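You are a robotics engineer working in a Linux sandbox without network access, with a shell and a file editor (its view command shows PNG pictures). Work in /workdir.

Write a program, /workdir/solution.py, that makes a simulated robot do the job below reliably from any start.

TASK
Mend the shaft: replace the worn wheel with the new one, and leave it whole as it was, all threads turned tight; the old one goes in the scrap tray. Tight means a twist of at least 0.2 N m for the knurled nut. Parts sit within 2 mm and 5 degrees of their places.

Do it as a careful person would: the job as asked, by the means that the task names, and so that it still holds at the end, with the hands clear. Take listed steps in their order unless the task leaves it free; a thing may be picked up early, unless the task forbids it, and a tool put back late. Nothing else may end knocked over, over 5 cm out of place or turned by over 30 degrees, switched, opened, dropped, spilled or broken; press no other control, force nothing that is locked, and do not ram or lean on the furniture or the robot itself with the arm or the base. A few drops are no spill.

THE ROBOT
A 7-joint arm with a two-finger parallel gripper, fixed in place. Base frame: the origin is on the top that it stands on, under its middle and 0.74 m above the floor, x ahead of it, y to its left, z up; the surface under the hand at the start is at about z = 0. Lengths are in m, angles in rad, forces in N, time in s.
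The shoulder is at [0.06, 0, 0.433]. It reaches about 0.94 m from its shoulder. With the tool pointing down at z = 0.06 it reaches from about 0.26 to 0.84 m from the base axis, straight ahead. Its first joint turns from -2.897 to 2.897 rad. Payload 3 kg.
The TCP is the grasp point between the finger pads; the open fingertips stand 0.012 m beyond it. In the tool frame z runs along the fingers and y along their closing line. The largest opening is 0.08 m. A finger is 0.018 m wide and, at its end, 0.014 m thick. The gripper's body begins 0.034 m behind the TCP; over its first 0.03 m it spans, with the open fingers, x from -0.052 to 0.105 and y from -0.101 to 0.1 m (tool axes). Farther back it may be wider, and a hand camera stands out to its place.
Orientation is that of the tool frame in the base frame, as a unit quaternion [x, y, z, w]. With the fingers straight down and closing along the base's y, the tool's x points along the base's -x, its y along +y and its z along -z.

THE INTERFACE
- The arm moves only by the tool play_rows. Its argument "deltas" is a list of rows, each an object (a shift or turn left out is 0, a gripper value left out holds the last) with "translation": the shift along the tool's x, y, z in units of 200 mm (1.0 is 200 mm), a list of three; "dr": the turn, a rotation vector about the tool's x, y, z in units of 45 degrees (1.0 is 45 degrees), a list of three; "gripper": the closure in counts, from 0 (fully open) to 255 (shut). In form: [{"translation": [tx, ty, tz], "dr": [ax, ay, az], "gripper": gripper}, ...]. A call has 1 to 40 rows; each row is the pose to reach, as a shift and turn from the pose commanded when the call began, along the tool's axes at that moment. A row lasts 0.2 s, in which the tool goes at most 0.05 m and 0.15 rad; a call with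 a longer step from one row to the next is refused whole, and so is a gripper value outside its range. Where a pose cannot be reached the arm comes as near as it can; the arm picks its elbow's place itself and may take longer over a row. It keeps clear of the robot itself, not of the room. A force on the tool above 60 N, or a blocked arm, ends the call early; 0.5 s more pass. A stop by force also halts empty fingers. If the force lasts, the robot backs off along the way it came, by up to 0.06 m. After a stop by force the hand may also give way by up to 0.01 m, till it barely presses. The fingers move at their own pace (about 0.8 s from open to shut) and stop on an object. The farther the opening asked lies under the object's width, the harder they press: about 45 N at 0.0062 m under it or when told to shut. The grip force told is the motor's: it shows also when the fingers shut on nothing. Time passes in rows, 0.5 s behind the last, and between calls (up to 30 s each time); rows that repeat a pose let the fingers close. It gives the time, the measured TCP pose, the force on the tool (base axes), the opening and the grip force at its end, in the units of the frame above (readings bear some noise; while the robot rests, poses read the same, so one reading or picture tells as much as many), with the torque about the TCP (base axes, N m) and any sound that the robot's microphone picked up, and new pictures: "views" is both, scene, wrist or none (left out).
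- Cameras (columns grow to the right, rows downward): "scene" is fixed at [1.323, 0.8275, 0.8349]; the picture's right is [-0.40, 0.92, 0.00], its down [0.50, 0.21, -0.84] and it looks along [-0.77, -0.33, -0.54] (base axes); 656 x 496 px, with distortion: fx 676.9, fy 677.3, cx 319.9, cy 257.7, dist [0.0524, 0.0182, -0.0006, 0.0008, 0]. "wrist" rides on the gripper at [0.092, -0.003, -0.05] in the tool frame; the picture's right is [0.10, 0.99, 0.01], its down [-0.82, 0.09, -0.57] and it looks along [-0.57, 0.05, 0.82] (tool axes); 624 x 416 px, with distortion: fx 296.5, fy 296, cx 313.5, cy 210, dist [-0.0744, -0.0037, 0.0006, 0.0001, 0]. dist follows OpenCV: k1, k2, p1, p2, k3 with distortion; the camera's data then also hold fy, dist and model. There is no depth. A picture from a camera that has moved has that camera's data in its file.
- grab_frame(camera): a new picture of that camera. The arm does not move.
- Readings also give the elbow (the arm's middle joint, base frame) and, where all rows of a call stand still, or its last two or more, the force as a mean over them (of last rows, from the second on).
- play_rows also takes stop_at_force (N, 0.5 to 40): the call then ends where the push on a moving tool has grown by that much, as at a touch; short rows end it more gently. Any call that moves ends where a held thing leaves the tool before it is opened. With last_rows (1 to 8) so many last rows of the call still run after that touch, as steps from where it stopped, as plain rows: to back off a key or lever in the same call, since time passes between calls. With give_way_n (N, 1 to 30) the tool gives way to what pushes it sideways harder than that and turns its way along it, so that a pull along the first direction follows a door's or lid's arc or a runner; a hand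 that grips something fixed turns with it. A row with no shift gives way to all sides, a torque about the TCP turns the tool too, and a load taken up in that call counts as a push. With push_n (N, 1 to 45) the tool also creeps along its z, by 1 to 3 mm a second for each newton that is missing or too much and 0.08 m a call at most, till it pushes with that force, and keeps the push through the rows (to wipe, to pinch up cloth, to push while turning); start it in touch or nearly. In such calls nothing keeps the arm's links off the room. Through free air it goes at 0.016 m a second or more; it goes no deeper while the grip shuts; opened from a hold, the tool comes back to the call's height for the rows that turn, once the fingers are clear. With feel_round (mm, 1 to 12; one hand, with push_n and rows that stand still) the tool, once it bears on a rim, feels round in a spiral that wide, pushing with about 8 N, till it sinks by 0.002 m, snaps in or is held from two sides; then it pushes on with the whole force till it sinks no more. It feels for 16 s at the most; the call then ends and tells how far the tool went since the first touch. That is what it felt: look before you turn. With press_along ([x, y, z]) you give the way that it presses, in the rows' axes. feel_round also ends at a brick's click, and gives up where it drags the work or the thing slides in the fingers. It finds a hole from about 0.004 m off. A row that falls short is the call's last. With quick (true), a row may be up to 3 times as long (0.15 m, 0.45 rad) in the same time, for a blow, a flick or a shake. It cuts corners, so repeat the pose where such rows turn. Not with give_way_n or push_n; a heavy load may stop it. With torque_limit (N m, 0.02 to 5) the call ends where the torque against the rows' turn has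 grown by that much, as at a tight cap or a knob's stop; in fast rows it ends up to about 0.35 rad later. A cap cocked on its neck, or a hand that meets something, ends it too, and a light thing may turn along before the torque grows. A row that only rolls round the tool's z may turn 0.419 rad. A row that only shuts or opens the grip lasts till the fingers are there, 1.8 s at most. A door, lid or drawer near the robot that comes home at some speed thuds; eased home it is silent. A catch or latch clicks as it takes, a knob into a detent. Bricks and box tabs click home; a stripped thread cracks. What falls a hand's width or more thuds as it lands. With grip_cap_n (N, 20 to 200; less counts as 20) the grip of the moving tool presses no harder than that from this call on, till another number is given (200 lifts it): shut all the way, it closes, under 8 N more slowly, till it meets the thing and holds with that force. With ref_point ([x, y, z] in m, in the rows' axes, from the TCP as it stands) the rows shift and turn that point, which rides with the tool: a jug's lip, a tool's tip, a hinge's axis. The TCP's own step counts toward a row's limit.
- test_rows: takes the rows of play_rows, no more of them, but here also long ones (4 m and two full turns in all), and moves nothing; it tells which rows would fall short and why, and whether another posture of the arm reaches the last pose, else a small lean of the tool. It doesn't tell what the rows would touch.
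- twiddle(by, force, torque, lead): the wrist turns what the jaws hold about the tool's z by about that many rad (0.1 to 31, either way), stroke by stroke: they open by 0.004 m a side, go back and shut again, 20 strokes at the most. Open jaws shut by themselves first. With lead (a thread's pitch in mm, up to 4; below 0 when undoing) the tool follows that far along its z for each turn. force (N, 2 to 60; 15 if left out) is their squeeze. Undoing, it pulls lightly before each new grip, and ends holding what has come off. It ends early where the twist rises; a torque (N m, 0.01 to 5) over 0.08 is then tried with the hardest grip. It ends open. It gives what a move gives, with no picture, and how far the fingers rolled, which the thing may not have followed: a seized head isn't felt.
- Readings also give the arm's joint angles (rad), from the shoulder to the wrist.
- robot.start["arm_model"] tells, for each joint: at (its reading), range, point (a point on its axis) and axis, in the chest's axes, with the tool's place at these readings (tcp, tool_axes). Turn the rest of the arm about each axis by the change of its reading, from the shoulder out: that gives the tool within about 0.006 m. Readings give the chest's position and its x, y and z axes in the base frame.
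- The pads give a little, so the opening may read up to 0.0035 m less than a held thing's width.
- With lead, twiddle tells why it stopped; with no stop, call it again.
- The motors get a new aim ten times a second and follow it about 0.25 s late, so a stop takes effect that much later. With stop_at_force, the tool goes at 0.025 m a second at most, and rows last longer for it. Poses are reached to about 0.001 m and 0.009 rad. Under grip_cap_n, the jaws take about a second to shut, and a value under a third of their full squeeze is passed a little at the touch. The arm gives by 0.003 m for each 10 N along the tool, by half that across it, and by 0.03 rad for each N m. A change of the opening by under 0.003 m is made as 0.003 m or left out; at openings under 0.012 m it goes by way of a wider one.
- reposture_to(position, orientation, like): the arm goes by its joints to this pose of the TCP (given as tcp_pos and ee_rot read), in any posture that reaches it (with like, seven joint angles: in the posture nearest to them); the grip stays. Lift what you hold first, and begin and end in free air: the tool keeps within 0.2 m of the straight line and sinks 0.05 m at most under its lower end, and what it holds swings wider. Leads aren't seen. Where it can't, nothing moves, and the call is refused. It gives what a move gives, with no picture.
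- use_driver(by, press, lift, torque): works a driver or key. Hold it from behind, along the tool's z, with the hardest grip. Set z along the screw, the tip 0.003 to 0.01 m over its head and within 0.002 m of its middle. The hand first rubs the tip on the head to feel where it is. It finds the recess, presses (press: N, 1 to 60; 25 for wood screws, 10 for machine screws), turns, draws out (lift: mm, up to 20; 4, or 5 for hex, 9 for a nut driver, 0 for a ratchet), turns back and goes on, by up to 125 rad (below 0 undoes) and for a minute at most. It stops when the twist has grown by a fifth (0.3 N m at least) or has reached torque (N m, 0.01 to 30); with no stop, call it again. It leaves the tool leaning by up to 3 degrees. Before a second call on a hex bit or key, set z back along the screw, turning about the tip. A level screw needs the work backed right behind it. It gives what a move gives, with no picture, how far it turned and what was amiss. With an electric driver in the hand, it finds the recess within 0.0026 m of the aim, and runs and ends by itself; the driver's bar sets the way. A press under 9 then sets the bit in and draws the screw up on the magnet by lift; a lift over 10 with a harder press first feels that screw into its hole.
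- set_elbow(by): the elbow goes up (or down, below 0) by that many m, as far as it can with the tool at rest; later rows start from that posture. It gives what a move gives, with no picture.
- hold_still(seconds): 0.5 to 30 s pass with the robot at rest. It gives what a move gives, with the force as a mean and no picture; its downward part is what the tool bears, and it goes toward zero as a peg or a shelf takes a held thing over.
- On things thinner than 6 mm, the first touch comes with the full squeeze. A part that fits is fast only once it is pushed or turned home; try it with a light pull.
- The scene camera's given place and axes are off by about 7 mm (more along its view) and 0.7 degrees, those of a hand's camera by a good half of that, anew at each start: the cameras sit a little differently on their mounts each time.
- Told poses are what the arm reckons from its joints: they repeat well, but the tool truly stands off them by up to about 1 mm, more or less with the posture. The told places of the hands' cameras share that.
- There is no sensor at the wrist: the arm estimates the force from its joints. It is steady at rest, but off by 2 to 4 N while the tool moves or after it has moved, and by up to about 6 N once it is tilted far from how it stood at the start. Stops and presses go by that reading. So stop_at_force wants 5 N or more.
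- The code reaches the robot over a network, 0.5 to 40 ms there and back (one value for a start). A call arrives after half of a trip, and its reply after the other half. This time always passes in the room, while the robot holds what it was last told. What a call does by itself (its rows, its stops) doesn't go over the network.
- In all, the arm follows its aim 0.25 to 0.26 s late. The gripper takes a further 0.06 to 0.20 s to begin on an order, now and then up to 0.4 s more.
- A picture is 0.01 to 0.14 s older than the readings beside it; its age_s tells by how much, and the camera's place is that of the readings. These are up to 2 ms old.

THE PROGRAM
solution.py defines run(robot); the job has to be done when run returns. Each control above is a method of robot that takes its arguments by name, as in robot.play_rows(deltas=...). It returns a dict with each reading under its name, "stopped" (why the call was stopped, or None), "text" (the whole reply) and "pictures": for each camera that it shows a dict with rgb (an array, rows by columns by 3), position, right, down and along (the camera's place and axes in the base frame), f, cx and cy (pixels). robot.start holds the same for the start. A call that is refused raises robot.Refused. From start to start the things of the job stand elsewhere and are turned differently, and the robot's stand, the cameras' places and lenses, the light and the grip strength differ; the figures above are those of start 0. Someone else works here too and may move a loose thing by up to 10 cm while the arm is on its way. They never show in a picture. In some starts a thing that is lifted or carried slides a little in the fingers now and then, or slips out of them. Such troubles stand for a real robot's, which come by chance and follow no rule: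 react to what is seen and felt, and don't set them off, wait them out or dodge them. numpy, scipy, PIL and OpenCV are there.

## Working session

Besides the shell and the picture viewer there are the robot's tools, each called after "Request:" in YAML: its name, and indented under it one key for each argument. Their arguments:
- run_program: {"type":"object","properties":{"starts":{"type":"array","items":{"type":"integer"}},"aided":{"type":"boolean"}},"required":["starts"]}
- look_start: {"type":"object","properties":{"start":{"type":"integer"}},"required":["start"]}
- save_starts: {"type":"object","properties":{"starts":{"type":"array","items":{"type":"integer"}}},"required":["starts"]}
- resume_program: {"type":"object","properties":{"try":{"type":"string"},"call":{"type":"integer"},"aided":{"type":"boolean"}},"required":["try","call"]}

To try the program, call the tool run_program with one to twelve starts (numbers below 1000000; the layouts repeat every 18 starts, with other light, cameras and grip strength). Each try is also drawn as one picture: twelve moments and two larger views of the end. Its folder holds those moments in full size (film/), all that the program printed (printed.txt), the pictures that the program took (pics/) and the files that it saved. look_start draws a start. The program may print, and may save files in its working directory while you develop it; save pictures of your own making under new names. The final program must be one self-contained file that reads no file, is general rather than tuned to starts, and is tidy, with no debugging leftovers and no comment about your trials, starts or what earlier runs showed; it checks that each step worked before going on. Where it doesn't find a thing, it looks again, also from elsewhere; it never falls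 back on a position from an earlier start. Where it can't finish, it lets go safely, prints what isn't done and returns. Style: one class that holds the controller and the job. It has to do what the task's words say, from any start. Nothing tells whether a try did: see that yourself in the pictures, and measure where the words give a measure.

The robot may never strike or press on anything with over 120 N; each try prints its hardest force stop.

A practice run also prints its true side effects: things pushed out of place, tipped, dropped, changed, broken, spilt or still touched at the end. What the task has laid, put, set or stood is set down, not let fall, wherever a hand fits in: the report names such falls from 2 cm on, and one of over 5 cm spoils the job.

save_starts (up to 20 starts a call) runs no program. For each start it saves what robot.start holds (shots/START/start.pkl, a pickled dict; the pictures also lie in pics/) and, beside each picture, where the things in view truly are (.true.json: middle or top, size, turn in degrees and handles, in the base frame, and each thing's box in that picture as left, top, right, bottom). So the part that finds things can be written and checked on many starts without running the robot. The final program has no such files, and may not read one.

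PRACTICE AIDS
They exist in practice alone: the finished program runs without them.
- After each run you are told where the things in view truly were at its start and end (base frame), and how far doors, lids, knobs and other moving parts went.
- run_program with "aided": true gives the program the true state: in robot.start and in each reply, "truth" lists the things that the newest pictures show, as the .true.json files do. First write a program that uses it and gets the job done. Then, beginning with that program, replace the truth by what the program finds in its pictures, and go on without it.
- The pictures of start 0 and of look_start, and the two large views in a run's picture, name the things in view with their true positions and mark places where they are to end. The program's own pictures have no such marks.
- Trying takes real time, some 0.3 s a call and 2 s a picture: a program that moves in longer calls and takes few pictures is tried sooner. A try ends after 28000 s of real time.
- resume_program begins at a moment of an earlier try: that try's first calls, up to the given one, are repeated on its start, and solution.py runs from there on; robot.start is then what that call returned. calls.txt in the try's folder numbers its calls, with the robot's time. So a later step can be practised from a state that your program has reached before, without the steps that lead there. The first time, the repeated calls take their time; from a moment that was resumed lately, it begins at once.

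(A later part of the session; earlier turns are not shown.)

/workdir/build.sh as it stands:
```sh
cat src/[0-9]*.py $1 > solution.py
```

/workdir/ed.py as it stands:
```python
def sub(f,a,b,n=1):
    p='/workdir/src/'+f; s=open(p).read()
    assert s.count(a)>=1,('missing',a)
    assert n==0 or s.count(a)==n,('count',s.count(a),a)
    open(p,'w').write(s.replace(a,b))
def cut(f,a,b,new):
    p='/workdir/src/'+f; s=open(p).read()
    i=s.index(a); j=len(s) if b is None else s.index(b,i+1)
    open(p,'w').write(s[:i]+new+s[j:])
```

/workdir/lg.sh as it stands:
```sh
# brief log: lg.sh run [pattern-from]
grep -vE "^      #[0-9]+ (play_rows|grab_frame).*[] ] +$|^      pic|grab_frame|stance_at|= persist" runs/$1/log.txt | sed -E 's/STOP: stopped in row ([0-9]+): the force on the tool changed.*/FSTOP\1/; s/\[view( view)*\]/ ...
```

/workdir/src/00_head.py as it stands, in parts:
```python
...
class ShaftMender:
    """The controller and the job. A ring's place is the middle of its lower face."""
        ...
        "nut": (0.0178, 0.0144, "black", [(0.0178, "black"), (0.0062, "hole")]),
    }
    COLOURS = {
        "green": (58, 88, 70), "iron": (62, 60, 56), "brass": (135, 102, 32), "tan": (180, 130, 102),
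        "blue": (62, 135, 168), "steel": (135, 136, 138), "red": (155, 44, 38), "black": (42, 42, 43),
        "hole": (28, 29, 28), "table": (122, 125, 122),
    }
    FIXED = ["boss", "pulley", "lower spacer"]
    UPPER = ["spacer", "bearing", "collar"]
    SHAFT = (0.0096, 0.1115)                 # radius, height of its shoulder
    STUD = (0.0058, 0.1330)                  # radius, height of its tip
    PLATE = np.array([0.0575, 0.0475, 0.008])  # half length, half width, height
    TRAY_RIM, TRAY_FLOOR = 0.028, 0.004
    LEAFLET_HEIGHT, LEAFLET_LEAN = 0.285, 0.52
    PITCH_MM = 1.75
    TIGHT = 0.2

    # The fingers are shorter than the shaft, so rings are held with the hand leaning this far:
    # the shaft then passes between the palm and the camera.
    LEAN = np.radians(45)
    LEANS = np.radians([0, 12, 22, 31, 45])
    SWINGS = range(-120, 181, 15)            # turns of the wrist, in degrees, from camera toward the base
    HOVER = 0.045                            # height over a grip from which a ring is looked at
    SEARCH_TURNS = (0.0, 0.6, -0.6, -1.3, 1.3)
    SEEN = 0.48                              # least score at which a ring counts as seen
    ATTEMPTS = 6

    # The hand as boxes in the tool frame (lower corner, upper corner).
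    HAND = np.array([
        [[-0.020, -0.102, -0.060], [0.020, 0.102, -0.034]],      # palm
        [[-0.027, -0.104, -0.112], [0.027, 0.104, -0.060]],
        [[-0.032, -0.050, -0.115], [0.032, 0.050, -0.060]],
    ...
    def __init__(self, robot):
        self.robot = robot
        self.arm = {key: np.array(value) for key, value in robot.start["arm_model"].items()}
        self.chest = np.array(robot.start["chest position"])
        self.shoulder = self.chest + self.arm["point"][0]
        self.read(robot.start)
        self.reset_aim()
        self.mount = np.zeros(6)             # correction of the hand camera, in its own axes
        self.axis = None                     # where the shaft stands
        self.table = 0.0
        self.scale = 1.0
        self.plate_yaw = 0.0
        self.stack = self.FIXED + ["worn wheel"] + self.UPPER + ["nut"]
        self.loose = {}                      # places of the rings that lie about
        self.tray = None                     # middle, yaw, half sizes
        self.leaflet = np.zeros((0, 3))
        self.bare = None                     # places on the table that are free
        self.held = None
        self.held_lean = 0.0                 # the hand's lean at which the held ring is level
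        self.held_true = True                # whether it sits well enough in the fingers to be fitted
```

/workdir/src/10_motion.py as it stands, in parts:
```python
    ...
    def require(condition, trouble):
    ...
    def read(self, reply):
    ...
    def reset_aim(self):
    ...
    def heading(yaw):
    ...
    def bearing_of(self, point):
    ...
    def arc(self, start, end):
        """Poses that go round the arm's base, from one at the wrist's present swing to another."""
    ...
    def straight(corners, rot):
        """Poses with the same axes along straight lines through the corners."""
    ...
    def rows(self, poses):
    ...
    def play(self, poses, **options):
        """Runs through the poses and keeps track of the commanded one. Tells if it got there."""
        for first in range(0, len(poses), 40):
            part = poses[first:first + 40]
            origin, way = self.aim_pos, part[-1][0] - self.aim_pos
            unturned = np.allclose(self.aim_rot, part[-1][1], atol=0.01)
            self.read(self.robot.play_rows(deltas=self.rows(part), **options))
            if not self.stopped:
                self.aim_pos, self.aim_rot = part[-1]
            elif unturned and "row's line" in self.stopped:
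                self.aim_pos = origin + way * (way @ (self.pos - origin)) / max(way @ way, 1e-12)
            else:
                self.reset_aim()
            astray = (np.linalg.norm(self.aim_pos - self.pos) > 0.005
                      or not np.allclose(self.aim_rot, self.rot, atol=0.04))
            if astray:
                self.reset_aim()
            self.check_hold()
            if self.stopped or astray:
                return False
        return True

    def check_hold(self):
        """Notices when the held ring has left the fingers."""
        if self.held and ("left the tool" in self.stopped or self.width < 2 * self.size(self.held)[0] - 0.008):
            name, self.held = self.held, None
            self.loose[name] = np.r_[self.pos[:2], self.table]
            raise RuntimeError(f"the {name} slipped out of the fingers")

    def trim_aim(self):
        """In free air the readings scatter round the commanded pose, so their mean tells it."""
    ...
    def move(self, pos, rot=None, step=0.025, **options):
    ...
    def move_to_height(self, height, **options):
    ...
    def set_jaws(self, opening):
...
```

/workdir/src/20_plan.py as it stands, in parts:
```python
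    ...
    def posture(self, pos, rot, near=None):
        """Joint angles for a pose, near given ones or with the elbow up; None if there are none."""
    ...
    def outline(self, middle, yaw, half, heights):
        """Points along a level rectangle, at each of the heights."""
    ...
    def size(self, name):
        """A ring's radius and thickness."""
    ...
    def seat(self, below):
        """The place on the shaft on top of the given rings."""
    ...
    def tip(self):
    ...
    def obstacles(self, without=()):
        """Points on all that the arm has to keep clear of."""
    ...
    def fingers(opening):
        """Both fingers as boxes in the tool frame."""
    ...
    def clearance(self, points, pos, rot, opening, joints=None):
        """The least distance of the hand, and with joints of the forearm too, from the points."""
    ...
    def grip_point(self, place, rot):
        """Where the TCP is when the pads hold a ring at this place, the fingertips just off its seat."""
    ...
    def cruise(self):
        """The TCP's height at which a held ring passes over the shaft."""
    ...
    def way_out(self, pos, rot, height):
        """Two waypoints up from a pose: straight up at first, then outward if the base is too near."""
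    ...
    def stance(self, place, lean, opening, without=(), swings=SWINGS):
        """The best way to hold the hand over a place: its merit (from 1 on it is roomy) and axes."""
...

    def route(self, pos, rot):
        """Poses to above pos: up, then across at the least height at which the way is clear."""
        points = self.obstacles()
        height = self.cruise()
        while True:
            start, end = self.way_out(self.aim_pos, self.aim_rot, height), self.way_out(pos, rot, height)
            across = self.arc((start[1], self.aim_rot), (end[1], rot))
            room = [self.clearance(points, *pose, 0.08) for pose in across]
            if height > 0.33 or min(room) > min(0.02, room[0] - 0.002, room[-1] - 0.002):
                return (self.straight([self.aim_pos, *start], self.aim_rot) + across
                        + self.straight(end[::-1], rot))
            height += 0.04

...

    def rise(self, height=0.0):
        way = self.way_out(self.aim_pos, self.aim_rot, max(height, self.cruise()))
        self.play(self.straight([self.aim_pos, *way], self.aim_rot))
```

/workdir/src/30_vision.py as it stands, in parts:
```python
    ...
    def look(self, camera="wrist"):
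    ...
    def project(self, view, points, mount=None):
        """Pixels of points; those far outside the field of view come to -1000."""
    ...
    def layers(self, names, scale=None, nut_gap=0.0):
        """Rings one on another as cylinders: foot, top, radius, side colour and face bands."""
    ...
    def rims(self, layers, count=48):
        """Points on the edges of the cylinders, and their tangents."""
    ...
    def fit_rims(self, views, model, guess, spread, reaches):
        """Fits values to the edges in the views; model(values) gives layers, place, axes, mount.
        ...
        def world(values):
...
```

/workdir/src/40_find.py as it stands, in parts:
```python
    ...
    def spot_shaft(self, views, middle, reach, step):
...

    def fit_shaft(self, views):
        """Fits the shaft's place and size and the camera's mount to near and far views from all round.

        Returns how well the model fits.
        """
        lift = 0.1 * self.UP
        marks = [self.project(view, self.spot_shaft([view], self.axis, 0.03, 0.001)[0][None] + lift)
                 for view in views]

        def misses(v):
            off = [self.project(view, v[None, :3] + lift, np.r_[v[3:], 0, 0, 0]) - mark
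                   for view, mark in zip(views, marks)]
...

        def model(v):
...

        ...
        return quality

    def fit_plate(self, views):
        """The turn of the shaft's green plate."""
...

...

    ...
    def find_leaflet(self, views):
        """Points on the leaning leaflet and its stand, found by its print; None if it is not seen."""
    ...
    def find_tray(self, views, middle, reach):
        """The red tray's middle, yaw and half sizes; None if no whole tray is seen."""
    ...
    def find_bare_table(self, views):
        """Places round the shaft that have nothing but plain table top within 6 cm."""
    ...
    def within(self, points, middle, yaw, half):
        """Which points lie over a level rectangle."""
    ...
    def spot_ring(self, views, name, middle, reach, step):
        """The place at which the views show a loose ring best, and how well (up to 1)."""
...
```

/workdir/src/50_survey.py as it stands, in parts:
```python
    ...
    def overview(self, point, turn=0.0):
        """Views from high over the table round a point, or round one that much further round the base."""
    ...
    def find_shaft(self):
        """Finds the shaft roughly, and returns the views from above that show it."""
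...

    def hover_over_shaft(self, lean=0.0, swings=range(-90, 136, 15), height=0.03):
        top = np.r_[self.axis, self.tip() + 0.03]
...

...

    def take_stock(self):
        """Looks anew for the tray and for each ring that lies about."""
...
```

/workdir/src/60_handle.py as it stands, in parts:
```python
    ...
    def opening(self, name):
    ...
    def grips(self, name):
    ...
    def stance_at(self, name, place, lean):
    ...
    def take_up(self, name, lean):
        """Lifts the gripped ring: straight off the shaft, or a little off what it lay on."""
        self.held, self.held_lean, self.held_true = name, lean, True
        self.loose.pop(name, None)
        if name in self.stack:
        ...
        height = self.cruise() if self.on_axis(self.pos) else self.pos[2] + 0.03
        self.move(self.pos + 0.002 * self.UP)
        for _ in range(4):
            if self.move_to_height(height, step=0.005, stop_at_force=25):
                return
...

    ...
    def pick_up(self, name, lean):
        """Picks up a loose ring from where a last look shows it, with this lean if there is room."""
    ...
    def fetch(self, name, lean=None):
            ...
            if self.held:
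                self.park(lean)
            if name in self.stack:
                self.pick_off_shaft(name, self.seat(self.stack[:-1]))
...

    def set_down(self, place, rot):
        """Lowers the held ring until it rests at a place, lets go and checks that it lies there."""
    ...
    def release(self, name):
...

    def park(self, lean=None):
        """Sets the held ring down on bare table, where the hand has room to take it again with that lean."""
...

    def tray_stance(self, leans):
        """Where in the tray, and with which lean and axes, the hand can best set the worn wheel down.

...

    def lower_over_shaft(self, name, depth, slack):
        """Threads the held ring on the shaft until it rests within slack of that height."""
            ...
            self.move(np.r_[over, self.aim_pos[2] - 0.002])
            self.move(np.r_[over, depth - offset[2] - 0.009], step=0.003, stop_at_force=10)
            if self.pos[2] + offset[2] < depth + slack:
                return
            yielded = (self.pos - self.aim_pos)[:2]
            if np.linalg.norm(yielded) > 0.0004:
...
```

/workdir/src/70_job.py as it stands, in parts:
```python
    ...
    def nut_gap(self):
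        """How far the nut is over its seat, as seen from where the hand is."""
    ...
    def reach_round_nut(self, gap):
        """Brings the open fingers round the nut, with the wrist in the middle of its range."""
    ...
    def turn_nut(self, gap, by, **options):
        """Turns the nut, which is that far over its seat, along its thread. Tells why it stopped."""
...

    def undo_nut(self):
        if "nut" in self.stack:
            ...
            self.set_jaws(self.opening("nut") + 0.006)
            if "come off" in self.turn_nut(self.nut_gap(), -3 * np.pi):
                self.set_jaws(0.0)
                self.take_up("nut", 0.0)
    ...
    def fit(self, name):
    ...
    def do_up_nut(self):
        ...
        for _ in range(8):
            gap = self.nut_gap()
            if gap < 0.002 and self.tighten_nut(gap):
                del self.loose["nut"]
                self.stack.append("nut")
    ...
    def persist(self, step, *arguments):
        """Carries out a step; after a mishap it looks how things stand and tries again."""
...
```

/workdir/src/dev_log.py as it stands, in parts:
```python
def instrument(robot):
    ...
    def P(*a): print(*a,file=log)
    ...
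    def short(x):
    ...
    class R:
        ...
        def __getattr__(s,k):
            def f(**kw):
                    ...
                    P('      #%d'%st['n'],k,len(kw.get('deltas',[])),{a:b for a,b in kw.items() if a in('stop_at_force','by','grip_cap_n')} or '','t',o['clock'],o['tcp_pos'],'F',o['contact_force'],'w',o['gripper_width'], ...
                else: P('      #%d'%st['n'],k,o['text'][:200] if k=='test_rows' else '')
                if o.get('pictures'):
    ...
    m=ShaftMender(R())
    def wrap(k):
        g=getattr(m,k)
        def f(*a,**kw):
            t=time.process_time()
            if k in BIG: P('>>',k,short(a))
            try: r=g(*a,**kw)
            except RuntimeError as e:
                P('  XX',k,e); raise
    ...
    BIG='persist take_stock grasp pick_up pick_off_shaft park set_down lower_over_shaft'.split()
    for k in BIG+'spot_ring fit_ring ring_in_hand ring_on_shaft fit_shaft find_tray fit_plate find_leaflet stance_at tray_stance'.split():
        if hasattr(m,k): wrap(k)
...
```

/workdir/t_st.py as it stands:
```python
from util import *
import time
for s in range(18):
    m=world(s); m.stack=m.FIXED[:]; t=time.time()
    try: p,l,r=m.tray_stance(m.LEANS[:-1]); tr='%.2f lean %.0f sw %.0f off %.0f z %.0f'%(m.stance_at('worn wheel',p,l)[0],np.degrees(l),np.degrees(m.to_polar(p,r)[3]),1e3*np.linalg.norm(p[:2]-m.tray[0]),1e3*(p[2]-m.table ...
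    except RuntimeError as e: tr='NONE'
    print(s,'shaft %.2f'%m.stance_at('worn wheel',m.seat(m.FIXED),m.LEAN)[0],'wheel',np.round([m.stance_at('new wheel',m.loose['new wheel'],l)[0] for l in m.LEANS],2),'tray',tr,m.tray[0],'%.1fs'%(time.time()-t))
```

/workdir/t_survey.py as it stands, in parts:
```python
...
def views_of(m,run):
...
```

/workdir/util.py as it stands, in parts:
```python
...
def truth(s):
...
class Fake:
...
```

```bash
cd /workdir && python3 - <<'E'
from ed import *
cut('40_find.py','    def fit_shaft','    def fit_plate','''    def place_shaft(self, views):
        """Narrows down the shaft's place and the camera's mount by where each view shows the shaft."""
        lift = 0.1 * self.UP
        marks = [self.project(view, self.spot_shaft([view], self.axis, 0.03, 0.001)[0][None] + lift)
                 for view in views]

        def misses(v):
            off = [self.project(view, v[None, :3] + lift, np.r_[v[3:], 0, 0, 0]) - mark
                   for view, mark in zip(views, marks)]
            return np.r_[np.ravel(off) / 2, v[2:] / [0.01, 0.004, 0.004, 0.004]]

        values = least_squares(misses, np.r_[self.axis, self.table, self.mount[:3]], x_scale=0.001).x
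        self.axis, self.table, self.mount = values[:2], values[2], np.r_[values[3:], 0, 0, 0]

    def fit_shaft(self, views, table_spread):
        """Fits the shaft's place and size and the camera's mount to its rims. Returns how well they fit."""
        def model(v):
            return self.layers(self.stack, v[3], v[4])[3:], v[:3], np.eye(3), v[5:]

        spread = np.array([0.01, 0.01, table_spread, 0.04, 0.004] + [0.005] * 3 + [0.008] * 3)
        values, quality = self.fit_rims(views, model, np.r_[self.axis, self.table, self.scale, 0.002, self.mount],
                                        spread, (6, 5, 4, 3, 3, 2, 2, 2))
        self.axis, self.table, self.scale, self.mount = values[:2], values[2], values[3], values[5:]
        return quality

''')
E
sh build.sh; cat > t_cal.py <<'E'
from t_survey import *
for run,s in (('016_start10',10),('016_start2',2),('016_start7',7),('016_start8',8)):
    m=ShaftMender(Fake(s)); W=world(s); T=truth(s); V=views_of(m,run)[1:11]; t=time.time()
    m.axis=m.spot_shaft(V[:4],W.axis+.02,.12,.003)[0][:2]
    m.place_shaft(V)
    tab=T['new wheel']['foot_top_z'][0]; top=T['end collar']['foot_top_z'][1]
    for sp in (.01,1e-5):
        if sp<.001: m.table=tab
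        q=m.fit_shaft(V,sp)
        print(s,((m.axis-W.axis)*1e3).round(1),'z %.1f top %.1f sc %.3f/%.3f q %.2f'%((m.table-tab)*1e3,(m.seat(m.stack[:-1])[2]-top)*1e3,m.scale,(top-tab)/.1151,q),(m.mount*1e3).round(1),'%.1fs'%(time.time()-t))
E
python3 t_cal.py
```

```text
10 [-0.8 -0.9] z 2.6 top 0.5 sc 0.972/0.990 q 0.55 [-3.6 -3.   2.1  6.2 -3.6  7. ] 1.9s
10 [-0.8 -1. ] z 0.0 top -1.7 sc 0.974/0.990 q 0.55 [-3.7 -3.7  2.1  7.  -3.4  7.2] 2.5s
2 [-0.3 -0.2] z -2.5 top -1.0 sc 0.977/0.964 q 0.61 [-2.4  0.9 -0.2  4.2 -6.2 -0.7] 1.9s
2 [-0.3 -0.2] z -0.0 top 0.4 sc 0.967/0.964 q 0.61 [-2.3  1.9  0.3  2.3 -6.2 -0.4] 2.5s
7 [-0.  -0.5] z 1.8 top 0.8 sc 0.972/0.982 q 0.64 [-1.5  0.6  6.2  6.2  1.3  3.6] 1.7s
7 [ 0.1 -0.5] z 0.0 top -0.4 sc 0.977/0.982 q 0.64 [-1.6 -0.1  6.4  6.6  1.7  4.1] 2.3s
8 [-0.6 -0.2] z 1.8 top 0.6 sc 1.022/1.034 q 0.55 [-0.2 -0.7 -4.9  4.2 -2.  -0.3] 1.8s
8 [-0.5 -0.1] z 0.0 top -0.1 sc 1.032/1.034 q 0.54 [-0.3 -1.3 -5.4  5.4 -2.4 -0.1] 2.3s
```

```bash
cd /workdir && python3 - <<'E'
from ed import *
sub('00_head.py','''    UPPER = ["spacer", "bearing", "collar"]
''','''    UPPER = ["spacer", "bearing", "collar"]
    PUSH_FIT = "bearing"
''')
sub('00_head.py','''    SEARCH_TURNS =''','''    SIDES = (range(-90, -44, 15), range(75, 136, 15), range(0, 31, 15))  # swings for views from three sides
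    BANDS = ((0.0, 1.0), (0.33, 0.60), (0.44, 0.52))  # distances from the shoulder, ever easier to reach
    SEARCH_TURNS =''')
sub('00_head.py','''        self.held_lean = 0.0 ''','''        self.held_width = 0.0
        self.held_lean = 0.0 ''')
sub('10_motion.py','''            astray = (np.linalg.norm(self.aim_pos - self.pos) > 0.005
                      or not np.allclose(self.aim_rot, self.rot, atol=0.04))
''','''            give = 1 + np.linalg.norm(self.force) / 15
            astray = (np.linalg.norm(self.aim_pos - self.pos) > 0.005 * give
                      or not np.allclose(self.aim_rot, self.rot, atol=0.04 * give))
''')
sub('10_motion.py','self.width < 2 * self.size(self.held)[0] - 0.008','self.width < self.held_width - 0.007')
cut('20_plan.py','    def route','    def rise','''    def into_band(self, pos, band):
        """The nearest place whose distance from the shoulder lies in the band."""
        out = self.heading(self.bearing_of(pos))
        distance = (pos - self.shoulder) @ out
        return pos + (np.clip(distance, *band) - distance) * out

    def room_on_way(self, points, pos, rot):
        """The least distance from the points of the open hand and of a ring that it might hold."""
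        aside = np.linalg.norm((points - pos)[:, :2], axis=1) - 0.03
        over = pos[2] - 0.017 - points[:, 2]
        return min(self.clearance(points, pos, rot, 0.08), np.hypot(np.maximum(aside, 0), np.maximum(over, 0)).min())

    def route(self, pos, rot, band):
        """Poses to above pos: up, then across within the band, at the least height that is clear."""
        points = self.obstacles()
        for height in [self.table + 0.08] * bool(self.held) + list(np.arange(self.cruise(), 0.37, 0.04)):
            start, end = self.way_out(self.aim_pos, self.aim_rot, height), self.way_out(pos, rot, height)
            first, last = self.into_band(start[1], band), self.into_band(end[1], band)
            across = (self.straight([start[1], first], self.aim_rot) + self.arc((first, self.aim_rot), (last, rot))
                      + self.straight([last, end[1]], rot))
            room = [self.room_on_way(points, *pose) for pose in across]
            if min(room) > 0.02 or height >= self.cruise() and min(room) > min(room[0], room[-1]) - 0.002:
                break
        return self.straight([self.aim_pos, *start], self.aim_rot) + across + self.straight(end[::-1], rot)

    def in_reach(self, poses):
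        some = poses[::-(len(poses) // 40 + 1)][::-1]
        return "fall short" not in self.robot.test_rows(deltas=self.rows(some))["text"]

    def take_route(self, pos, rot):
        """Goes to above pos by the most direct route that the arm can follow. Tells if it got there."""
        for band in self.BANDS:
            poses = self.route(pos, rot, band)
            if self.in_reach(poses):
                return self.play(poses)
        return False

    def travel(self, pos, rot):
        """Goes over everything to a pose in free air, from a new posture if the present one falls short."""
        if not self.take_route(pos, rot):
            self.reposture(pos, rot)
            self.require(self.take_route(pos, rot), "the arm does not get to a place")
        self.trim_aim()
        if np.linalg.norm(pos - self.aim_pos) > 0.002:
            self.require(self.move(pos, rot), "the arm was stopped on its way")
            self.trim_aim()

    def reposture(self, pos, rot):
        """High over everything, brings the arm into its usual posture for going to a pose."""
        height = self.LEAFLET_HEIGHT + 0.08
        high = self.into_band(np.r_[pos[:2], height], self.BANDS[-1])
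        joints = self.posture(high, rot)
        self.require(joints is not None, "a place is out of reach")
        self.rise(height)
        self.move(self.into_band(self.aim_pos, self.BANDS[-1]))
        self.read(self.robot.reposture_to(position=high.tolist(), like=joints.tolist(),
                                          orientation=Rotation.from_matrix(rot).as_quat().tolist()))
        self.reset_aim()
        self.check_hold()

''')
cut('50_survey.py','    def hover_over_shaft','    def take_stock','''    def hover(self, point, lean, swings):
        rot = self.stance(point, lean, 0.08, ["shaft"], swings)[1]
        self.require(rot is not None, "there is no room for a look")
        self.travel(self.grip_point(point, rot), rot)

    def hover_over_shaft(self, lean=0.0, swings=range(-90, 136, 15), height=0.03):
        self.hover(np.r_[self.axis, self.tip() + height], lean, swings)

    def feel_table(self):
        """The table's height, by a light touch with the shut fingers."""
        spot, rot = self.parking_spot("nut", [0.0])
        self.travel(spot + self.HOVER * self.UP, rot)
        self.set_jaws(0.0)
        self.move_to_height(self.table, step=0.003, stop_at_force=6)
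        self.move_to_height(self.pos[2] - 0.003)
        height = self.pos[2] - 0.012
        self.move_to_height(self.table + self.HOVER)
        self.set_jaws(0.08)
        self.require(abs(height - self.table) < 0.007, "the table is not felt where it was seen")
        return height

    def survey(self):
        """Finds and measures the shaft and everything round it."""
        self.mount, self.table, self.scale = np.zeros(6), 0.0, 1.0
        views = self.find_shaft()
        leaflet = self.find_leaflet(views)
        if leaflet is None:
            leaflet = self.find_leaflet(views + self.overview(self.axis, -0.4)[0] + self.overview(self.axis, 0.4)[0])
        if leaflet is not None:
            self.leaflet = leaflet
        close = []
        for lean, swings, heights in ((0.0, self.SIDES[0], (0.12, 0.03)), (0.0, self.SIDES[1], (0.12, 0.03)),
                                      (self.LEAN, self.SWINGS, (0.03,)), (0.0, self.SIDES[2], (0.03,))):
            for height in heights:
                self.hover_over_shaft(lean, swings, height)
                close.append(self.look())
        self.place_shaft(close + views)
        self.require(self.fit_shaft(close + views, 0.01) > 0.3, "the shaft does not look as it should")
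        self.plate_yaw = self.fit_plate(close + views)
        self.tray = self.find_tray(views, self.axis, 0.5)
        self.bare = self.find_bare_table(views)
        self.loose["new wheel"], score = self.spot_ring(views, "new wheel", self.axis, 0.5, 0.003)
        if score < self.SEEN or self.tray is None:
            self.take_stock()
        self.table = self.bare[:, 2] = self.feel_table()
        self.fit_shaft(close + views, 1e-5)

''')
sub('60_handle.py','''        self.held, self.held_lean, self.held_true = name, lean, True
''','''        self.held, self.held_width, self.held_lean, self.held_true = name, self.width, lean, True
''')
sub('60_handle.py','''        self.move(self.pos + 0.002 * self.UP)
        for _ in range(4):
            if self.move_to_height(height, step=0.005, stop_at_force=25):''','''        self.move(self.pos + 0.003 * self.UP)
        for _ in range(4):
            if self.move_to_height(height, step=0.005, stop_at_force=40 if name == self.PUSH_FIT else 25):''')
cut('60_handle.py','    def park','    def tray_stance','''    def parking_spot(self, name, leans):
        """A place on bare table where the hand has room at each of the leans, and its axes for the first."""
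        spots = self.bare
        gaps = np.linalg.norm(spots[:, None, :2] - self.obstacles()[:, :2], axis=2).min(1)
        cost = (np.linalg.norm(spots[:, :2] - self.axis, axis=1) - 2 * np.minimum(gaps, 0.11)
                + 0.7 * np.abs(np.linalg.norm((spots - self.shoulder)[:, :2], axis=1) - 0.52))
        best = (0.0, None, None)
        for spot in spots[np.argsort(cost + 10 * (gaps < 0.055))[:40]]:
            merit, rot = self.stance_at(name, spot, leans[0])
            if merit > best[0]:
                merit = min([merit] + [self.stance_at(name, spot, lean)[0] for lean in leans[1:]])
            if merit > best[0]:
                best = (merit, spot, rot)
            if merit > 1.5:
                break
        self.require(best[0] > 0, "no free place is found on the table")
        return best[1:]

    def park(self, *leans):
        """Sets the held ring down on bare table, where the hand has room to take it again at these leans."""
        self.set_down(*self.parking_spot(self.held, [np.clip(self.held_lean, 0, self.LEAN), *leans]))

''')
sub('60_handle.py','''                self.park(lean)
''','''                self.park(self.LEAN if lean is None else lean)
''')
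sub('60_handle.py','''    def lower_over_shaft''','''    def press_down(self, height):
        """Pushes the held ring firmly down till the TCP is at that height or it sits home, and eases off."""
        self.move_to_height(self.pos[2] - 0.004)
        self.move_to_height(height - 0.016, step=0.003, stop_at_force=40)
        self.move_to_height(self.pos[2])

    def lower_over_shaft''')
sub('60_handle.py','''step=0.003, stop_at_force=10)
            if self.pos[2] + offset[2] <''','''step=0.003, stop_at_force=10)
            if name == self.PUSH_FIT and self.pos[2] + offset[2] < self.table + self.scale * self.SHAFT[1] + 0.004:
                self.press_down(depth - offset[2])
            if self.pos[2] + offset[2] <''')
sub('70_job.py','''    def undo_nut''','''    def nut_is_free(self, gap):
        """Tries with a light pull whether the nut is at the end of its thread; if so, it stays held."""
        self.reach_round_nut(gap)
        self.set_jaws(0.0)
        height = self.pos[2]
        self.move(self.pos + 0.005 * self.UP, step=0.002)
        if self.pos[2] > height + 0.003 and self.grips("nut"):
            return True
        self.move_to_height(height)
        self.set_jaws(self.opening("nut") + 0.006)
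        return False

    def undo_nut''')
sub('70_job.py','''            if "come off" in self.turn_nut(self.nut_gap(), -3 * np.pi):
''','''            gap = self.nut_gap()
            if gap > 0.008 and self.nut_is_free(gap) or "come off" in self.turn_nut(gap, -3 * np.pi):
''')
sub('dev_log.py',"stance_at tray_stance'","stance_at tray_stance feel_table nut_is_free tighten_nut'")
sub('dev_log.py',"o['text'][:200] if k=='test_rows' else '')","o['text'][:200].replace('\\n',' ') if k=='test_rows' else '')")
sub('dev_log.py',"            if k in BIG: P('>>',k,short(a))\n","""            if k in BIG: P('>>',k,short(a))
            if k=='persist': dump()
""")
sub('dev_log.py',"    def wrap(k):","""    def dump():
        import pickle
        pickle.dump({k:v for k,v in m.__dict__.items() if k not in('robot','T') and not callable(v)},open('state_%d.pkl'%st['n'],'wb')); P('STATE',st['n'])
    m.dump=dump
    def wrap(k):""")
E
sed -i 's/|= persist"/|= persist|every row is in"/' lg.sh
cat > src/dev_drop.py <<'E'


def run(robot):
    m=instrument(robot); P=m.P
    rng=np.random.default_rng(int(abs(robot.start['pictures']['wrist']['f'])*100))
    m.persist(m.survey); m.persist(m.undo_nut)
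    for n in ['collar','bearing','spacer','worn wheel']: m.persist(m.lay_aside,n)
    names=['nut','collar','bearing','spacer','worn wheel','new wheel']
    TN={'nut':'knurled nut','collar':'end collar','bearing':'ball bearing','spacer':'brass spacer'}
    kinds=rng.permutation(['stand','stand','stand_near','stand_near','plate_edge','drop'])
    def mess(n,kind):
        P('MESS',n,kind)
        lean=np.radians(-20) if 'stand' in kind else 0.0 if kind=='drop' else m.LEAN
        m.pick_up(n,lean); R_,t=m.size(n)
        for k in range(200):
            a=rng.uniform(0,6.3)
            if kind=='stand':
                p=m.bare[rng.integers(len(m.bare))].copy()
                if np.linalg.norm(p[:2]-m.axis)>.3: continue
            elif kind=='stand_near':
                p=np.r_[m.axis,m.table]+m.heading(a)*rng.uniform(.042,.1) if rng.random()<.6 else np.r_[m.tray[0],m.table]+m.heading(a)*rng.uniform(.07,.12)
                if m.within(p,m.axis,m.plate_yaw,m.PLATE+.005): p[2]+=.008
            elif kind=='plate_edge':
                O=m.outline(m.axis,m.plate_yaw,m.PLATE+.004,[m.table+.01]); p=O[rng.integers(len(O))]
            else:
                O=m.outline(*m.tray,[m.table+.05]); p=O[rng.integers(len(O))]
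            l=np.radians(58) if 'stand' in kind else lean
            if 'stand' in kind: p[2]+=max(R_-.008,.008)
            if min(np.linalg.norm(q[:2]-p[:2]) for q in m.loose.values())<.07: continue
            merit,rot=m.stance_at(n,p,l)
            if merit>.6: break
        m.travel(m.grip_point(p,rot)+.03*m.UP,rot)
        m.move(m.grip_point(p,rot),step=.004,stop_at_force=7)
        m.release(n); m.loose[n]=p; m.move_to_height(.1,step=.01)
    for n,kind in zip(names,kinds):
        try: mess(n,kind)
        except (RuntimeError,robot.Refused) as e:
            print(n,e); m.held=None; m.set_jaws(.08)
    m.rise(); m.set_jaws(.08); m.dump()
    import pickle
    strip=lambda V:[{k:(np.uint8(v+.5) if k=='rgb' else v) for k,v in w.items() if k!='tones'} for w in V]
    D={'over':strip(m.overview(m.axis)[0]),'state':{k:v for k,v in m.__dict__.items() if k not in('robot','T') and not callable(v)},'kinds':dict(zip(names,map(str,kinds)))}
    for n in names:
        try:
            p=np.r_[np.array(m.T[TN.get(n,n)][0])+rng.uniform(-.02,.02,2),m.tip()+.045]; V=[]
            for sw in m.SIDES:
                m.hover(m.into_band(p,(.3,.72)),0.0,sw); V.append(m.look())
            D[n]=(p,strip(V),m.T[TN.get(n,n)])
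        except (RuntimeError,robot.Refused) as e: print(n,e)
    pickle.dump(D,open('data.pkl','wb'))
E
sh build.sh "src/dev_log.py src/dev_drop.py"; python3 -c "import solution"; python3 t_st.py 2>&1 | tail -3
```

```text
15 shaft 2.83 wheel [2.09 2.71 2.7  2.74 2.75] tray 0.95 lean 12 sw 60 off 0 z 4 [ 0.204 -0.196] 1.0s
16 shaft 2.83 wheel [2.73 2.73 2.72 2.7  2.61] tray 1.94 lean 0 sw 60 off 0 z 4 [0.296 0.622] 0.7s
17 shaft 2.83 wheel [1.5  1.44 1.38 1.34 0.18] tray 1.04 lean 22 sw -30 off 0 z 4 [ 0.255 -0.069] 1.0s
```

Request:
run_program:
  starts: [2,3,6,7,9,13]
  aided: true

```text
start 2: the program crashed; ended at 281 s after 221 calls; force stops 0; side effects: gs nut is still touched; picture: runs/019_start2/film.png
truly, at the start (base frame, m): belt pulley middle [0.24, -0.387, 0.039], turned 127.0 degrees; brass spacer middle [0.24, -0.387, 0.053], turned 127.0 degrees; new wheel middle [0.198, -0.302, 0.008], turned 160.0 degrees; brass spacer middle [0.24, -0.387, 0.082], turned 127.0 degrees; ball bearing middle [0.24, -0.387, 0.094], turned 127.0 degrees; end collar middle [0.24, -0.387, 0.106], turned 127.0 degrees; knurled nut middle [0.24, -0.387, 0.119], turned -142.0 degrees; worn wheel middle [0.24, -0.387, 0.067], turned 127.0 degrees; scrap tray top [0.04, -0.266, 0.004], turned 139.0 degrees; leaflet middle [0.068, -0.597, 0.133], turned 129.0 degrees; scrap tray middle [0.04, -0.266, 0.014], turned 139.0 degrees
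truly, at the end (base frame, m): belt pulley middle [0.24, -0.387, 0.039], turned 127.0 degrees; brass spacer middle [0.24, -0.387, 0.053], turned 127.0 degrees; new wheel middle [0.198, -0.302, 0.008], turned 160.0 degrees; brass spacer middle [0.24, -0.387, 0.082], turned 127.0 degrees; ball bearing middle [0.24, -0.387, 0.094], turned 127.0 degrees; end collar middle [0.24, -0.387, 0.106], turned 127.0 degrees; knurled nut middle [0.245, -0.399, 0.362], turned -144.0 degrees; worn wheel middle [0.24, -0.387, 0.067], turned 127.0 degrees; scrap tray top [0.04, -0.266, 0.004], turned 139.0 degrees; leaflet middle [0.068, -0.597, 0.133], turned 129.0 degrees; scrap tray middle [0.04, -0.266, 0.014], turned 139.0 degrees
Trouble: it found no way there; nothing moved.
Trouble: it found no way there; nothing moved.
Trouble: it found no way there; nothing moved.
Trouble: it found no way there; nothing moved.
Trouble: it found no way there; nothing moved.
Trouble: it found no way there; nothing moved.
Trouble: it found no way there; nothing moved.
Trouble: it found no way there; nothing moved.
Trouble: it found no way there; nothing moved.
Trouble: it found no way there; nothing moved.
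Trouble: it found no way there; nothing moved.
Trouble: it found no way there; nothing moved.
Trouble: it found no way there; nothing moved.
Trouble: it found no way there; nothing moved.
Trouble: it found no way there; nothing moved.
Trouble: it found no way there; nothing moved.
Trouble: it found no way there; nothing moved.
Trouble: it found no way there; nothing moved.
Trouble: it found no way there; nothing moved.
Trouble: it found no way there; nothing moved.
Trouble: it found no way there; nothing moved.
Trouble: it found no way there; nothing moved.
Trouble: it found no way there; nothing moved.
Trouble: it found no way there; nothing moved.
Trouble: it found no way there; nothing moved.
Trouble: it found no way there; nothing moved.
Trouble: it found no way there; nothing moved.
Trouble: it found no way there; nothing moved.
Trouble: it found no way there; nothing moved.
Trouble: it found no way there; nothing moved.
Traceback (most recent call last):
  File "solution.py", line 1461, in run
    try: mess(n,kind)
         ~~~~^^^^^^^^
  File "solution.py", line 1439, in mess
    m.pick_up(n,lean); R_,t=m.size(n)
    ~~~~~~~~~^^^^^^^^
  File "solution.py", line 1410, in f
    try: r=g(*a,**kw)
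           ~^^^^^^^^^
  File "solution.py", line 1056, in pick_up
    place = self.loose[name]
            ~~~~~~~~~~^^^^^^
KeyError: 'nut'

start 3: the program crashed; ended at 442 s after 252 calls; force stops 0; side effects: gs worn is still touched; picture: runs/019_start3/film.png
truly, at the start (base frame, m): belt pulley middle [0.498, -0.017, 0.04], turned 168.0 degrees; brass spacer middle [0.498, -0.017, 0.055], turned 168.0 degrees; new wheel middle [0.524, 0.112, 0.008], turned 83.0 degrees; brass spacer middle [0.498, -0.017, 0.086], turned 168.0 degrees; ball bearing middle [0.498, -0.017, 0.098], turned 168.0 degrees; end collar middle [0.498, -0.017, 0.11], turned 168.0 degrees; knurled nut middle [0.498, -0.017, 0.126], turned -47.0 degrees; worn wheel middle [0.498, -0.017, 0.07], turned 168.0 degrees; scrap tray top [0.342, 0.096, 0.003], turned 172.0 degrees
truly, at the end (base frame, m): belt pulley middle [0.498, -0.017, 0.04], turned 168.0 degrees; new wheel middle [0.524, 0.112, 0.008], turned 83.0 degrees; brass spacer middle [0.335, 0.198, 0.016], turned -10.0 degrees; end collar middle [0.538, -0.003, 0.024], turned 104.0 degrees; knurled nut middle [0.593, 0.25, 0.017], turned -3.0 degrees; worn wheel middle [0.709, 0.014, 0.039], turned 81.0 degrees; scrap tray top [0.342, 0.096, 0.003], turned 172.0 degrees; leaflet middle [0.456, -0.239, 0.139], turned 167.0 degrees; scrap tray middle [0.342, 0.096, 0.013], turned 172.0 degrees
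Trouble: it found no way there; nothing moved.
Trouble: it found no way there; nothing moved.
Trouble: it found no way there; nothing moved.
Trouble: it found no way there; nothing moved.
Trouble: it found no way there; nothing moved.
Trouble: it found no way there; nothing moved.
Traceback (most recent call last):
  File "solution.py", line 1461, in run
    try: mess(n,kind)
         ~~~~^^^^^^^^
  File "solution.py", line 1457, in mess
    m.travel(m.grip_point(p,rot)+.03*m.UP,rot)
             ~~~~~~~~~~~~^^^^^^^
  File "solution.py", line 322, in grip_point
    drop = 0.012 * abs(rot[2, 2]) + 0.009 * abs(rot[2, 0])
                       ~~~^^^^^^
TypeError: 'NoneType' object is not subscriptable

start 6: the program ran to its end; ended at 643 s after 391 calls; force stops 0; side effects: none; picture: runs/019_start6/film.png
truly, at the start (base frame, m): belt pulley middle [0.523, 0.189, 0.038], turned 46.0 degrees; brass spacer middle [0.523, 0.189, 0.052], turned 46.0 degrees; new wheel middle [0.657, 0.218, 0.007], turned -57.0 degrees; brass spacer middle [0.523, 0.189, 0.082], turned 46.0 degrees; ball bearing middle [0.523, 0.189, 0.094], turned 46.0 degrees; end collar middle [0.523, 0.189, 0.106], turned 46.0 degrees; knurled nut middle [0.523, 0.189, 0.12], turned -23.0 degrees; worn wheel middle [0.523, 0.189, 0.067], turned 46.0 degrees; scrap tray top [0.616, 0.382, 0.003], turned 59.0 degrees; leaflet middle [0.306, 0.344, 0.138], turned 44.0 degrees; scrap tray middle [0.616, 0.382, 0.013], turned 59.0 degrees
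truly, at the end (base frame, m): 
Trouble: it found no way there; nothing moved.
Trouble: it found no way there; nothing moved.
Trouble: it found no way there; nothing moved.
Trouble: it found no way there; nothing moved.
Trouble: it found no way there; nothing moved.
Trouble: it found no way there; nothing moved.
Trouble: it found no way there; nothing moved.
Trouble: it found no way there; nothing moved.
Trouble: it found no way there; nothing moved.
Trouble: it found no way there; nothing moved.

start 7: the program crashed; ended at 553 s after 278 calls; force stops 0; side effects: gs wheel is still touched; gs worn was dropped, not set down; picture: runs/019_start7/film.png
truly, at the start (base frame, m): belt pulley middle [0.599, 0.494, 0.037], turned 47.0 degrees; brass spacer middle [0.599, 0.494, 0.051], turned 47.0 degrees; new wheel middle [0.677, 0.388, 0.006], turned -84.0 degrees; brass spacer middle [0.599, 0.494, 0.081], turned 47.0 degrees; ball bearing middle [0.599, 0.494, 0.093], turned 47.0 degrees; end collar middle [0.599, 0.494, 0.104], turned 47.0 degrees; knurled nut middle [0.599, 0.494, 0.119], turned -28.0 degrees; worn wheel middle [0.599, 0.494, 0.066], turned 47.0 degrees; scrap tray top [0.663, 0.603, 0.001], turned -40.0 degrees; leaflet middle [0.376, 0.642, 0.136], turned 44.0 degrees
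truly, at the end (base frame, m): 
spacer the spacer slipped out of the fingers
worn wheel it found no way there; nothing moved
Traceback (most recent call last):
  File "solution.py", line 1461, in run
    try: mess(n,kind)
         ~~~~^^^^^^^^
  File "solution.py", line 1457, in mess
    m.travel(m.grip_point(p,rot)+.03*m.UP,rot)
             ~~~~~~~~~~~~^^^^^^^
  File "solution.py", line 322, in grip_point
    drop = 0.012 * abs(rot[2, 2]) + 0.009 * abs(rot[2, 0])
                       ~~~^^^^^^
TypeError: 'NoneType' object is not subscriptable

start 9: the program crashed; ended at 507 s after 236 calls; force stops 0; side effects: gs worn is still touched; picture: runs/019_start9/film.png
truly, at the start (base frame, m): belt pulley middle [0.488, 0.023, 0.034], turned -178.0 degrees; brass spacer middle [0.488, 0.023, 0.049], turned -178.0 degrees; new wheel middle [0.417, 0.155, 0.002], turned 11.0 degrees; brass spacer middle [0.488, 0.023, 0.08], turned -178.0 degrees; ball bearing middle [0.488, 0.023, 0.093], turned -178.0 degrees; end collar middle [0.488, 0.023, 0.104], turned -178.0 degrees; knurled nut middle [0.488, 0.023, 0.118], turned -178.0 degrees; worn wheel middle [0.488, 0.023, 0.064], turned -178.0 degrees; scrap tray top [0.309, 0.007, -0.003], turned -6.0 degrees
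truly, at the end (base frame, m): belt pulley middle [0.488, 0.023, 0.034], turned -178.0 degrees; brass spacer middle [0.488, 0.024, 0.049], turned -178.0 degrees; new wheel middle [0.417, 0.155, 0.002], turned 11.0 degrees; brass spacer middle [0.483, 0.239, 0.0], turned -116.0 degrees; ball bearing middle [0.781, -0.028, 0.014], turned -168.0 degrees; end collar middle [0.248, 0.108, 0.008], turned 150.0 degrees; knurled nut middle [0.532, 0.044, 0.021], turned -84.0 degrees; worn wheel middle [0.577, 0.272, 0.032], turned -108.0 degrees; scrap tray top [0.309, 0.007, -0.003], turned -6.0 degrees; scrap tray middle [0.309, 0.007, 0.007], turned -6.0 degrees
Trouble: the bearing slipped out of the fingers.
spacer the spacer slipped out of the fingers
Traceback (most recent call last):
  File "solution.py", line 1461, in run
    try: mess(n,kind)
         ~~~~^^^^^^^^
  File "solution.py", line 1457, in mess
    m.travel(m.grip_point(p,rot)+.03*m.UP,rot)
             ~~~~~~~~~~~~^^^^^^^
  File "solution.py", line 322, in grip_point
    drop = 0.012 * abs(rot[2, 2]) + 0.009 * abs(rot[2, 0])
                       ~~~^^^^^^
TypeError: 'NoneType' object is not subscriptable

start 13: the program ran to its end; ended at 536 s after 301 calls; force stops 0; side effects: none; picture: runs/019_start13/film.png
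truly, at the start (base frame, m): belt pulley middle [0.455, 0.337, 0.036], turned 13.0 degrees; brass spacer middle [0.455, 0.337, 0.05], turned 13.0 degrees; new wheel middle [0.736, 0.349, 0.004], turned -94.0 degrees; brass spacer middle [0.455, 0.337, 0.08], turned 13.0 degrees; ball bearing middle [0.455, 0.337, 0.092], turned 13.0 degrees; end collar middle [0.455, 0.337, 0.103], turned 13.0 degrees; knurled nut middle [0.455, 0.337, 0.119], turned 114.0 degrees; worn wheel middle [0.455, 0.337, 0.065], turned 13.0 degrees; scrap tray top [0.647, 0.468, 0.0], turned 21.0 degrees; leaflet middle [0.393, 0.606, 0.126], turned 6.0 degrees
truly, at the end (base frame, m): 
collar the collar is not where it was
```

```bash
cd /workdir && for s in 2 3 6 7; do echo == $s; grep -m1 -B5 -A4 "test_rows.*short" runs/019_start$s/log.txt | cut -c1-260; done; grep -h feel_table runs/019*/log.txt; grep -h "SHAFT" runs/019*/log.txt | cut -c1-60
```

```text
== 2
      #69 play_rows 1  t 245.8 [0.2393, -0.3879, 0.1394] F [0.8, -1.7, -2.0] w 0.033 66.5 j [-1.84  0.42  0.56  2.56 -0.76  0.32 -3.1 ]  
      #70 play_rows 6 {'stop_at_force': 25} t 247.5 [0.239, -0.3875, 0.1686] F [-0.2, -1.1, -1.8] w 0.033 66.4 j [-1.94  0.33  0.69  2.59 -0.62  0.36 -3.21]  
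>> park []
  = stance_at [nut [ 0.4098 -0.3771  0.0002] 0.0000] -> [2.7960 arr(3, 3)] 0.1s  swing -0 
>> set_down [[ 0.4098 -0.3771  0.0002] arr(3, 3)]
      #71 test_rows would fall short: row 27, 28, 29, 30, 31, 32, 33, 34 (row 27: joint 7 at its end (1 is at the shoulder); short by 0.002 m and 1.937 rad; another posture of the arm reaches the last pose)
      #72 test_rows would fall short: row 27, 28, 29, 30, 31, 32, 33, 34 (row 27: joint 7 at its end (1 is at the shoulder); short by 0.002 m and 1.937 rad; another posture of the arm reaches the last pose)
      #73 test_rows would fall short: row 28, 29, 30, 31, 32, 33, 34, 35 (row 28: joint 7 at its end (1 is at the shoulder); short by 0.002 m and 1.937 rad; another posture of the arm reaches the last pose)
      #74 play_rows 10  t 251.0 [0.239, -0.3871, 0.3655] F [1.1, -3.9, -2.5] w 0.033 66.6 j [-2.86  1.1   1.89  2.46 -1.03  1.39 -2.89]  
      #75 play_rows 1  t 251.8 [0.2452, -0.3992, 0.365] F [1.4, -1.2, -1.3] w 0.033 66.9 j [-2.82  1.08  1.86  2.42 -1.03  1.38 -2.9 ]  
== 3
      #64 play_rows 1  t 189.2 [0.4979, -0.017, 0.1457] F [-0.6, 1.7, -0.8] w 0.035 37.0 j [-0.85  0.45  0.66  2.52 -0.83  0.37 -3.03]  
      #65 play_rows 6 {'stop_at_force': 25} t 190.9 [0.4974, -0.0169, 0.1735] F [0.6, 3.2, 0.1] w 0.035 37.0 j [-0.95  0.37  0.79  2.56 -0.7   0.41 -3.13]  
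>> park []
  = stance_at [nut [ 0.6483 -0.0672 -0.0005] 0.0000] -> [2.7754 arr(3, 3)] 0.1s  swing 30 
>> set_down [[ 0.6483 -0.0672 -0.0005] arr(3, 3)]
      #66 test_rows would fall short: row 27, 28, 29, 30, 31, 32, 33 (row 27: joint 7 at its end (1 is at the shoulder); short by 0.002 m and 2.426 rad; another posture of the arm reaches the last pose)
      #67 test_rows would fall short: row 27, 28, 29, 30, 31, 32, 33 (row 27: joint 7 at its end (1 is at the shoulder); short by 0.002 m and 2.426 rad; another posture of the arm reaches the last pose)
      #68 test_rows would fall short: row 28, 29, 30, 31, 32, 33, 34, 35, 36, 37, 38 (row 28: joint 7 at its end (1 is at the shoulder); short by 0.001 m and 2.321 rad; another posture of the arm reaches the last pose)
      #69 play_rows 10  t 193.9 [0.4975, -0.0176, 0.3657] F [-0.9, 1.3, 0.0] w 0.035 37.2 j [-2.09  0.5   2.07  2.49 -0.53  0.97 -3.24]  
      #70 play_rows 1  t 194.6 [0.4999, -0.0176, 0.3651] F [-0.9, 2.2, -0.4] w 0.035 37.2 j [-2.08  0.49  2.06  2.49 -0.52  0.97 -3.24]  
== 6
      #69 play_rows 1  t 238.9 [0.5235, 0.1891, 0.1409] F [0.8, -1.1, -1.9] w 0.0336 47.6 j [-0.47  0.64  0.76  2.3  -0.93  0.55 -3.01]  
      #70 play_rows 6 {'stop_at_force': 25} t 240.7 [0.5232, 0.1888, 0.1693] F [-0.5, -0.8, -0.6] w 0.0336 47.1 j [-0.54  0.57  0.84  2.33 -0.85  0.58 -3.07]  
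>> park []
  = stance_at [nut [ 0.5929  0.0394 -0.0004] 0.0000] -> [2.8045 arr(3, 3)] 0.1s  swing -15 
>> set_down [[ 0.5929  0.0394 -0.0004] arr(3, 3)]
      #71 test_rows would fall short: row 14, 15, 16, 17, 18, 19, 20, 21 (row 14: joint 7 at its end (1 is at the shoulder); short by 0.004 m and 2.409 rad; another posture of the arm reaches the last pose)
      #72 test_rows would fall short: row 14, 15, 16, 17, 18, 19, 20, 21 (row 14: joint 7 at its end (1 is at the shoulder); short by 0.004 m and 2.409 rad; another posture of the arm reaches the last pose)
      #73 test_rows would fall short: row 14, 15, 16, 17, 18, 19, 20, 21, 22 (row 14: joint 7 at its end (1 is at the shoulder); short by 0.004 m and 2.496 rad; another posture of the arm reaches the last pose)
      #74 play_rows 10  t 243.6 [0.5232, 0.1889, 0.3651] F [0.2, -1.0, -0.9] w 0.0336 47.5 j [-1.32  0.34  1.75  2.3  -0.42  0.95 -3.34]  
      #75 play_rows 1  t 244.4 [0.5232, 0.1889, 0.3646] F [0.3, -0.9, -0.5] w 0.0336 47.6 j [-1.32  0.34  1.75  2.3  -0.42  0.95 -3.34]  
== 7
      #91 play_rows 1  t 277.1 [0.5972, 0.4945, 0.1181] F [0.6, -1.0, 2.6] w 0.0275 58.3 j [ 0.88  1.04 -0.    1.35 -1.02  0.96 -0.98]  
      #92 play_rows 10 {'stop_at_force': 25} t 279.6 [0.5977, 0.4936, 0.1666] F [0.3, -0.9, 1.5] w 0.0275 57.8 j [ 0.88  0.93  0.01  1.41 -1.01  0.99 -1.02]  
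>> park []
  = stance_at [collar [ 0.409   0.4034 -0.0027] 0.7854] -> [2.0679 arr(3, 3)] 0.1s  swing -105 
>> set_down [[ 0.409   0.4034 -0.0027] arr(3, 3)]
      #93 test_rows would fall short: row 10, 11, 12, 13, 14, 15, 27, 28, 29, 30, 31, 32, 33, 34, 35, 36 (row 10: the arm is stretched; short by 0.003 m and 0.052 rad; another posture of the arm reaches the last pose)
      #94 test_rows would fall short: row 34, 35, 36, 37, 38 (row 34: joint 5, 6 at its end (1 is at the shoulder); short by 0.001 m and 0.506 rad; another posture of the arm reaches the last pose)
      #95 test_rows would fall short: row 20, 21, 22 (row 20: joint 5, 6 at its end (1 is at the shoulder); short by 0.002 m and 0.349 rad; another posture of the arm reaches the last pose)
      #96 play_rows 10  t 282.4 [0.5972, 0.4938, 0.3649] F [1.4, -1.9, 1.8] w 0.0272 57.6 j [ 0.86  0.61  0.06  1.46 -0.91  1.18 -1.24]  
      #97 play_rows 9  t 284.7 [0.4423, 0.3514, 0.3642] F [-0.5, -0.1, 2.3] w 0.0272 57.6 j [ 0.86  0.03  0.1   2.3  -0.96  1.04 -1.  ]  
  = feel_table [] -> -0.0035 0.2s   
  = feel_table [] -> 0.0002 0.2s   
  = feel_table [] -> -0.0005 0.2s   
  = feel_table [] -> -0.0004 0.2s   
  = feel_table [] -> -0.0027 0.3s   
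  = feel_table [] -> -0.0062 0.2s   
  SHAFT [0.4552 0.3371] table -0.0036 scale 0.977 [ 0.0057 -
  SHAFT [0.4552 0.3371] table -0.0035 scale 0.977 [ 0.0058 -
  SHAFT [ 0.2398 -0.3871] table -0.0022 scale 0.975 [-0.0016
  SHAFT [ 0.2397 -0.3871] table 0.0002 scale 0.967 [-0.0016 
  SHAFT [ 0.4983 -0.0172] table 0.0020 scale 0.999 [ 0.0001 
  SHAFT [ 0.4982 -0.0172] table -0.0005 scale 1.007 [ 0.0001
  SHAFT [0.5229 0.1894] table -0.0009 scale 0.973 [-0.0038 -
  SHAFT [0.523  0.1893] table -0.0004 scale 0.975 [-0.0039 -
  SHAFT [0.599  0.4934] table -0.0015 scale 0.970 [-0.0017  
  SHAFT [0.5991 0.4934] table -0.0027 scale 0.974 [-0.0017  
  SHAFT [0.4882 0.0234] table -0.0059 scale 1.012 [-0.0004  
  SHAFT [0.4882 0.0234] table -0.0062 scale 1.013 [-0.0004  
```

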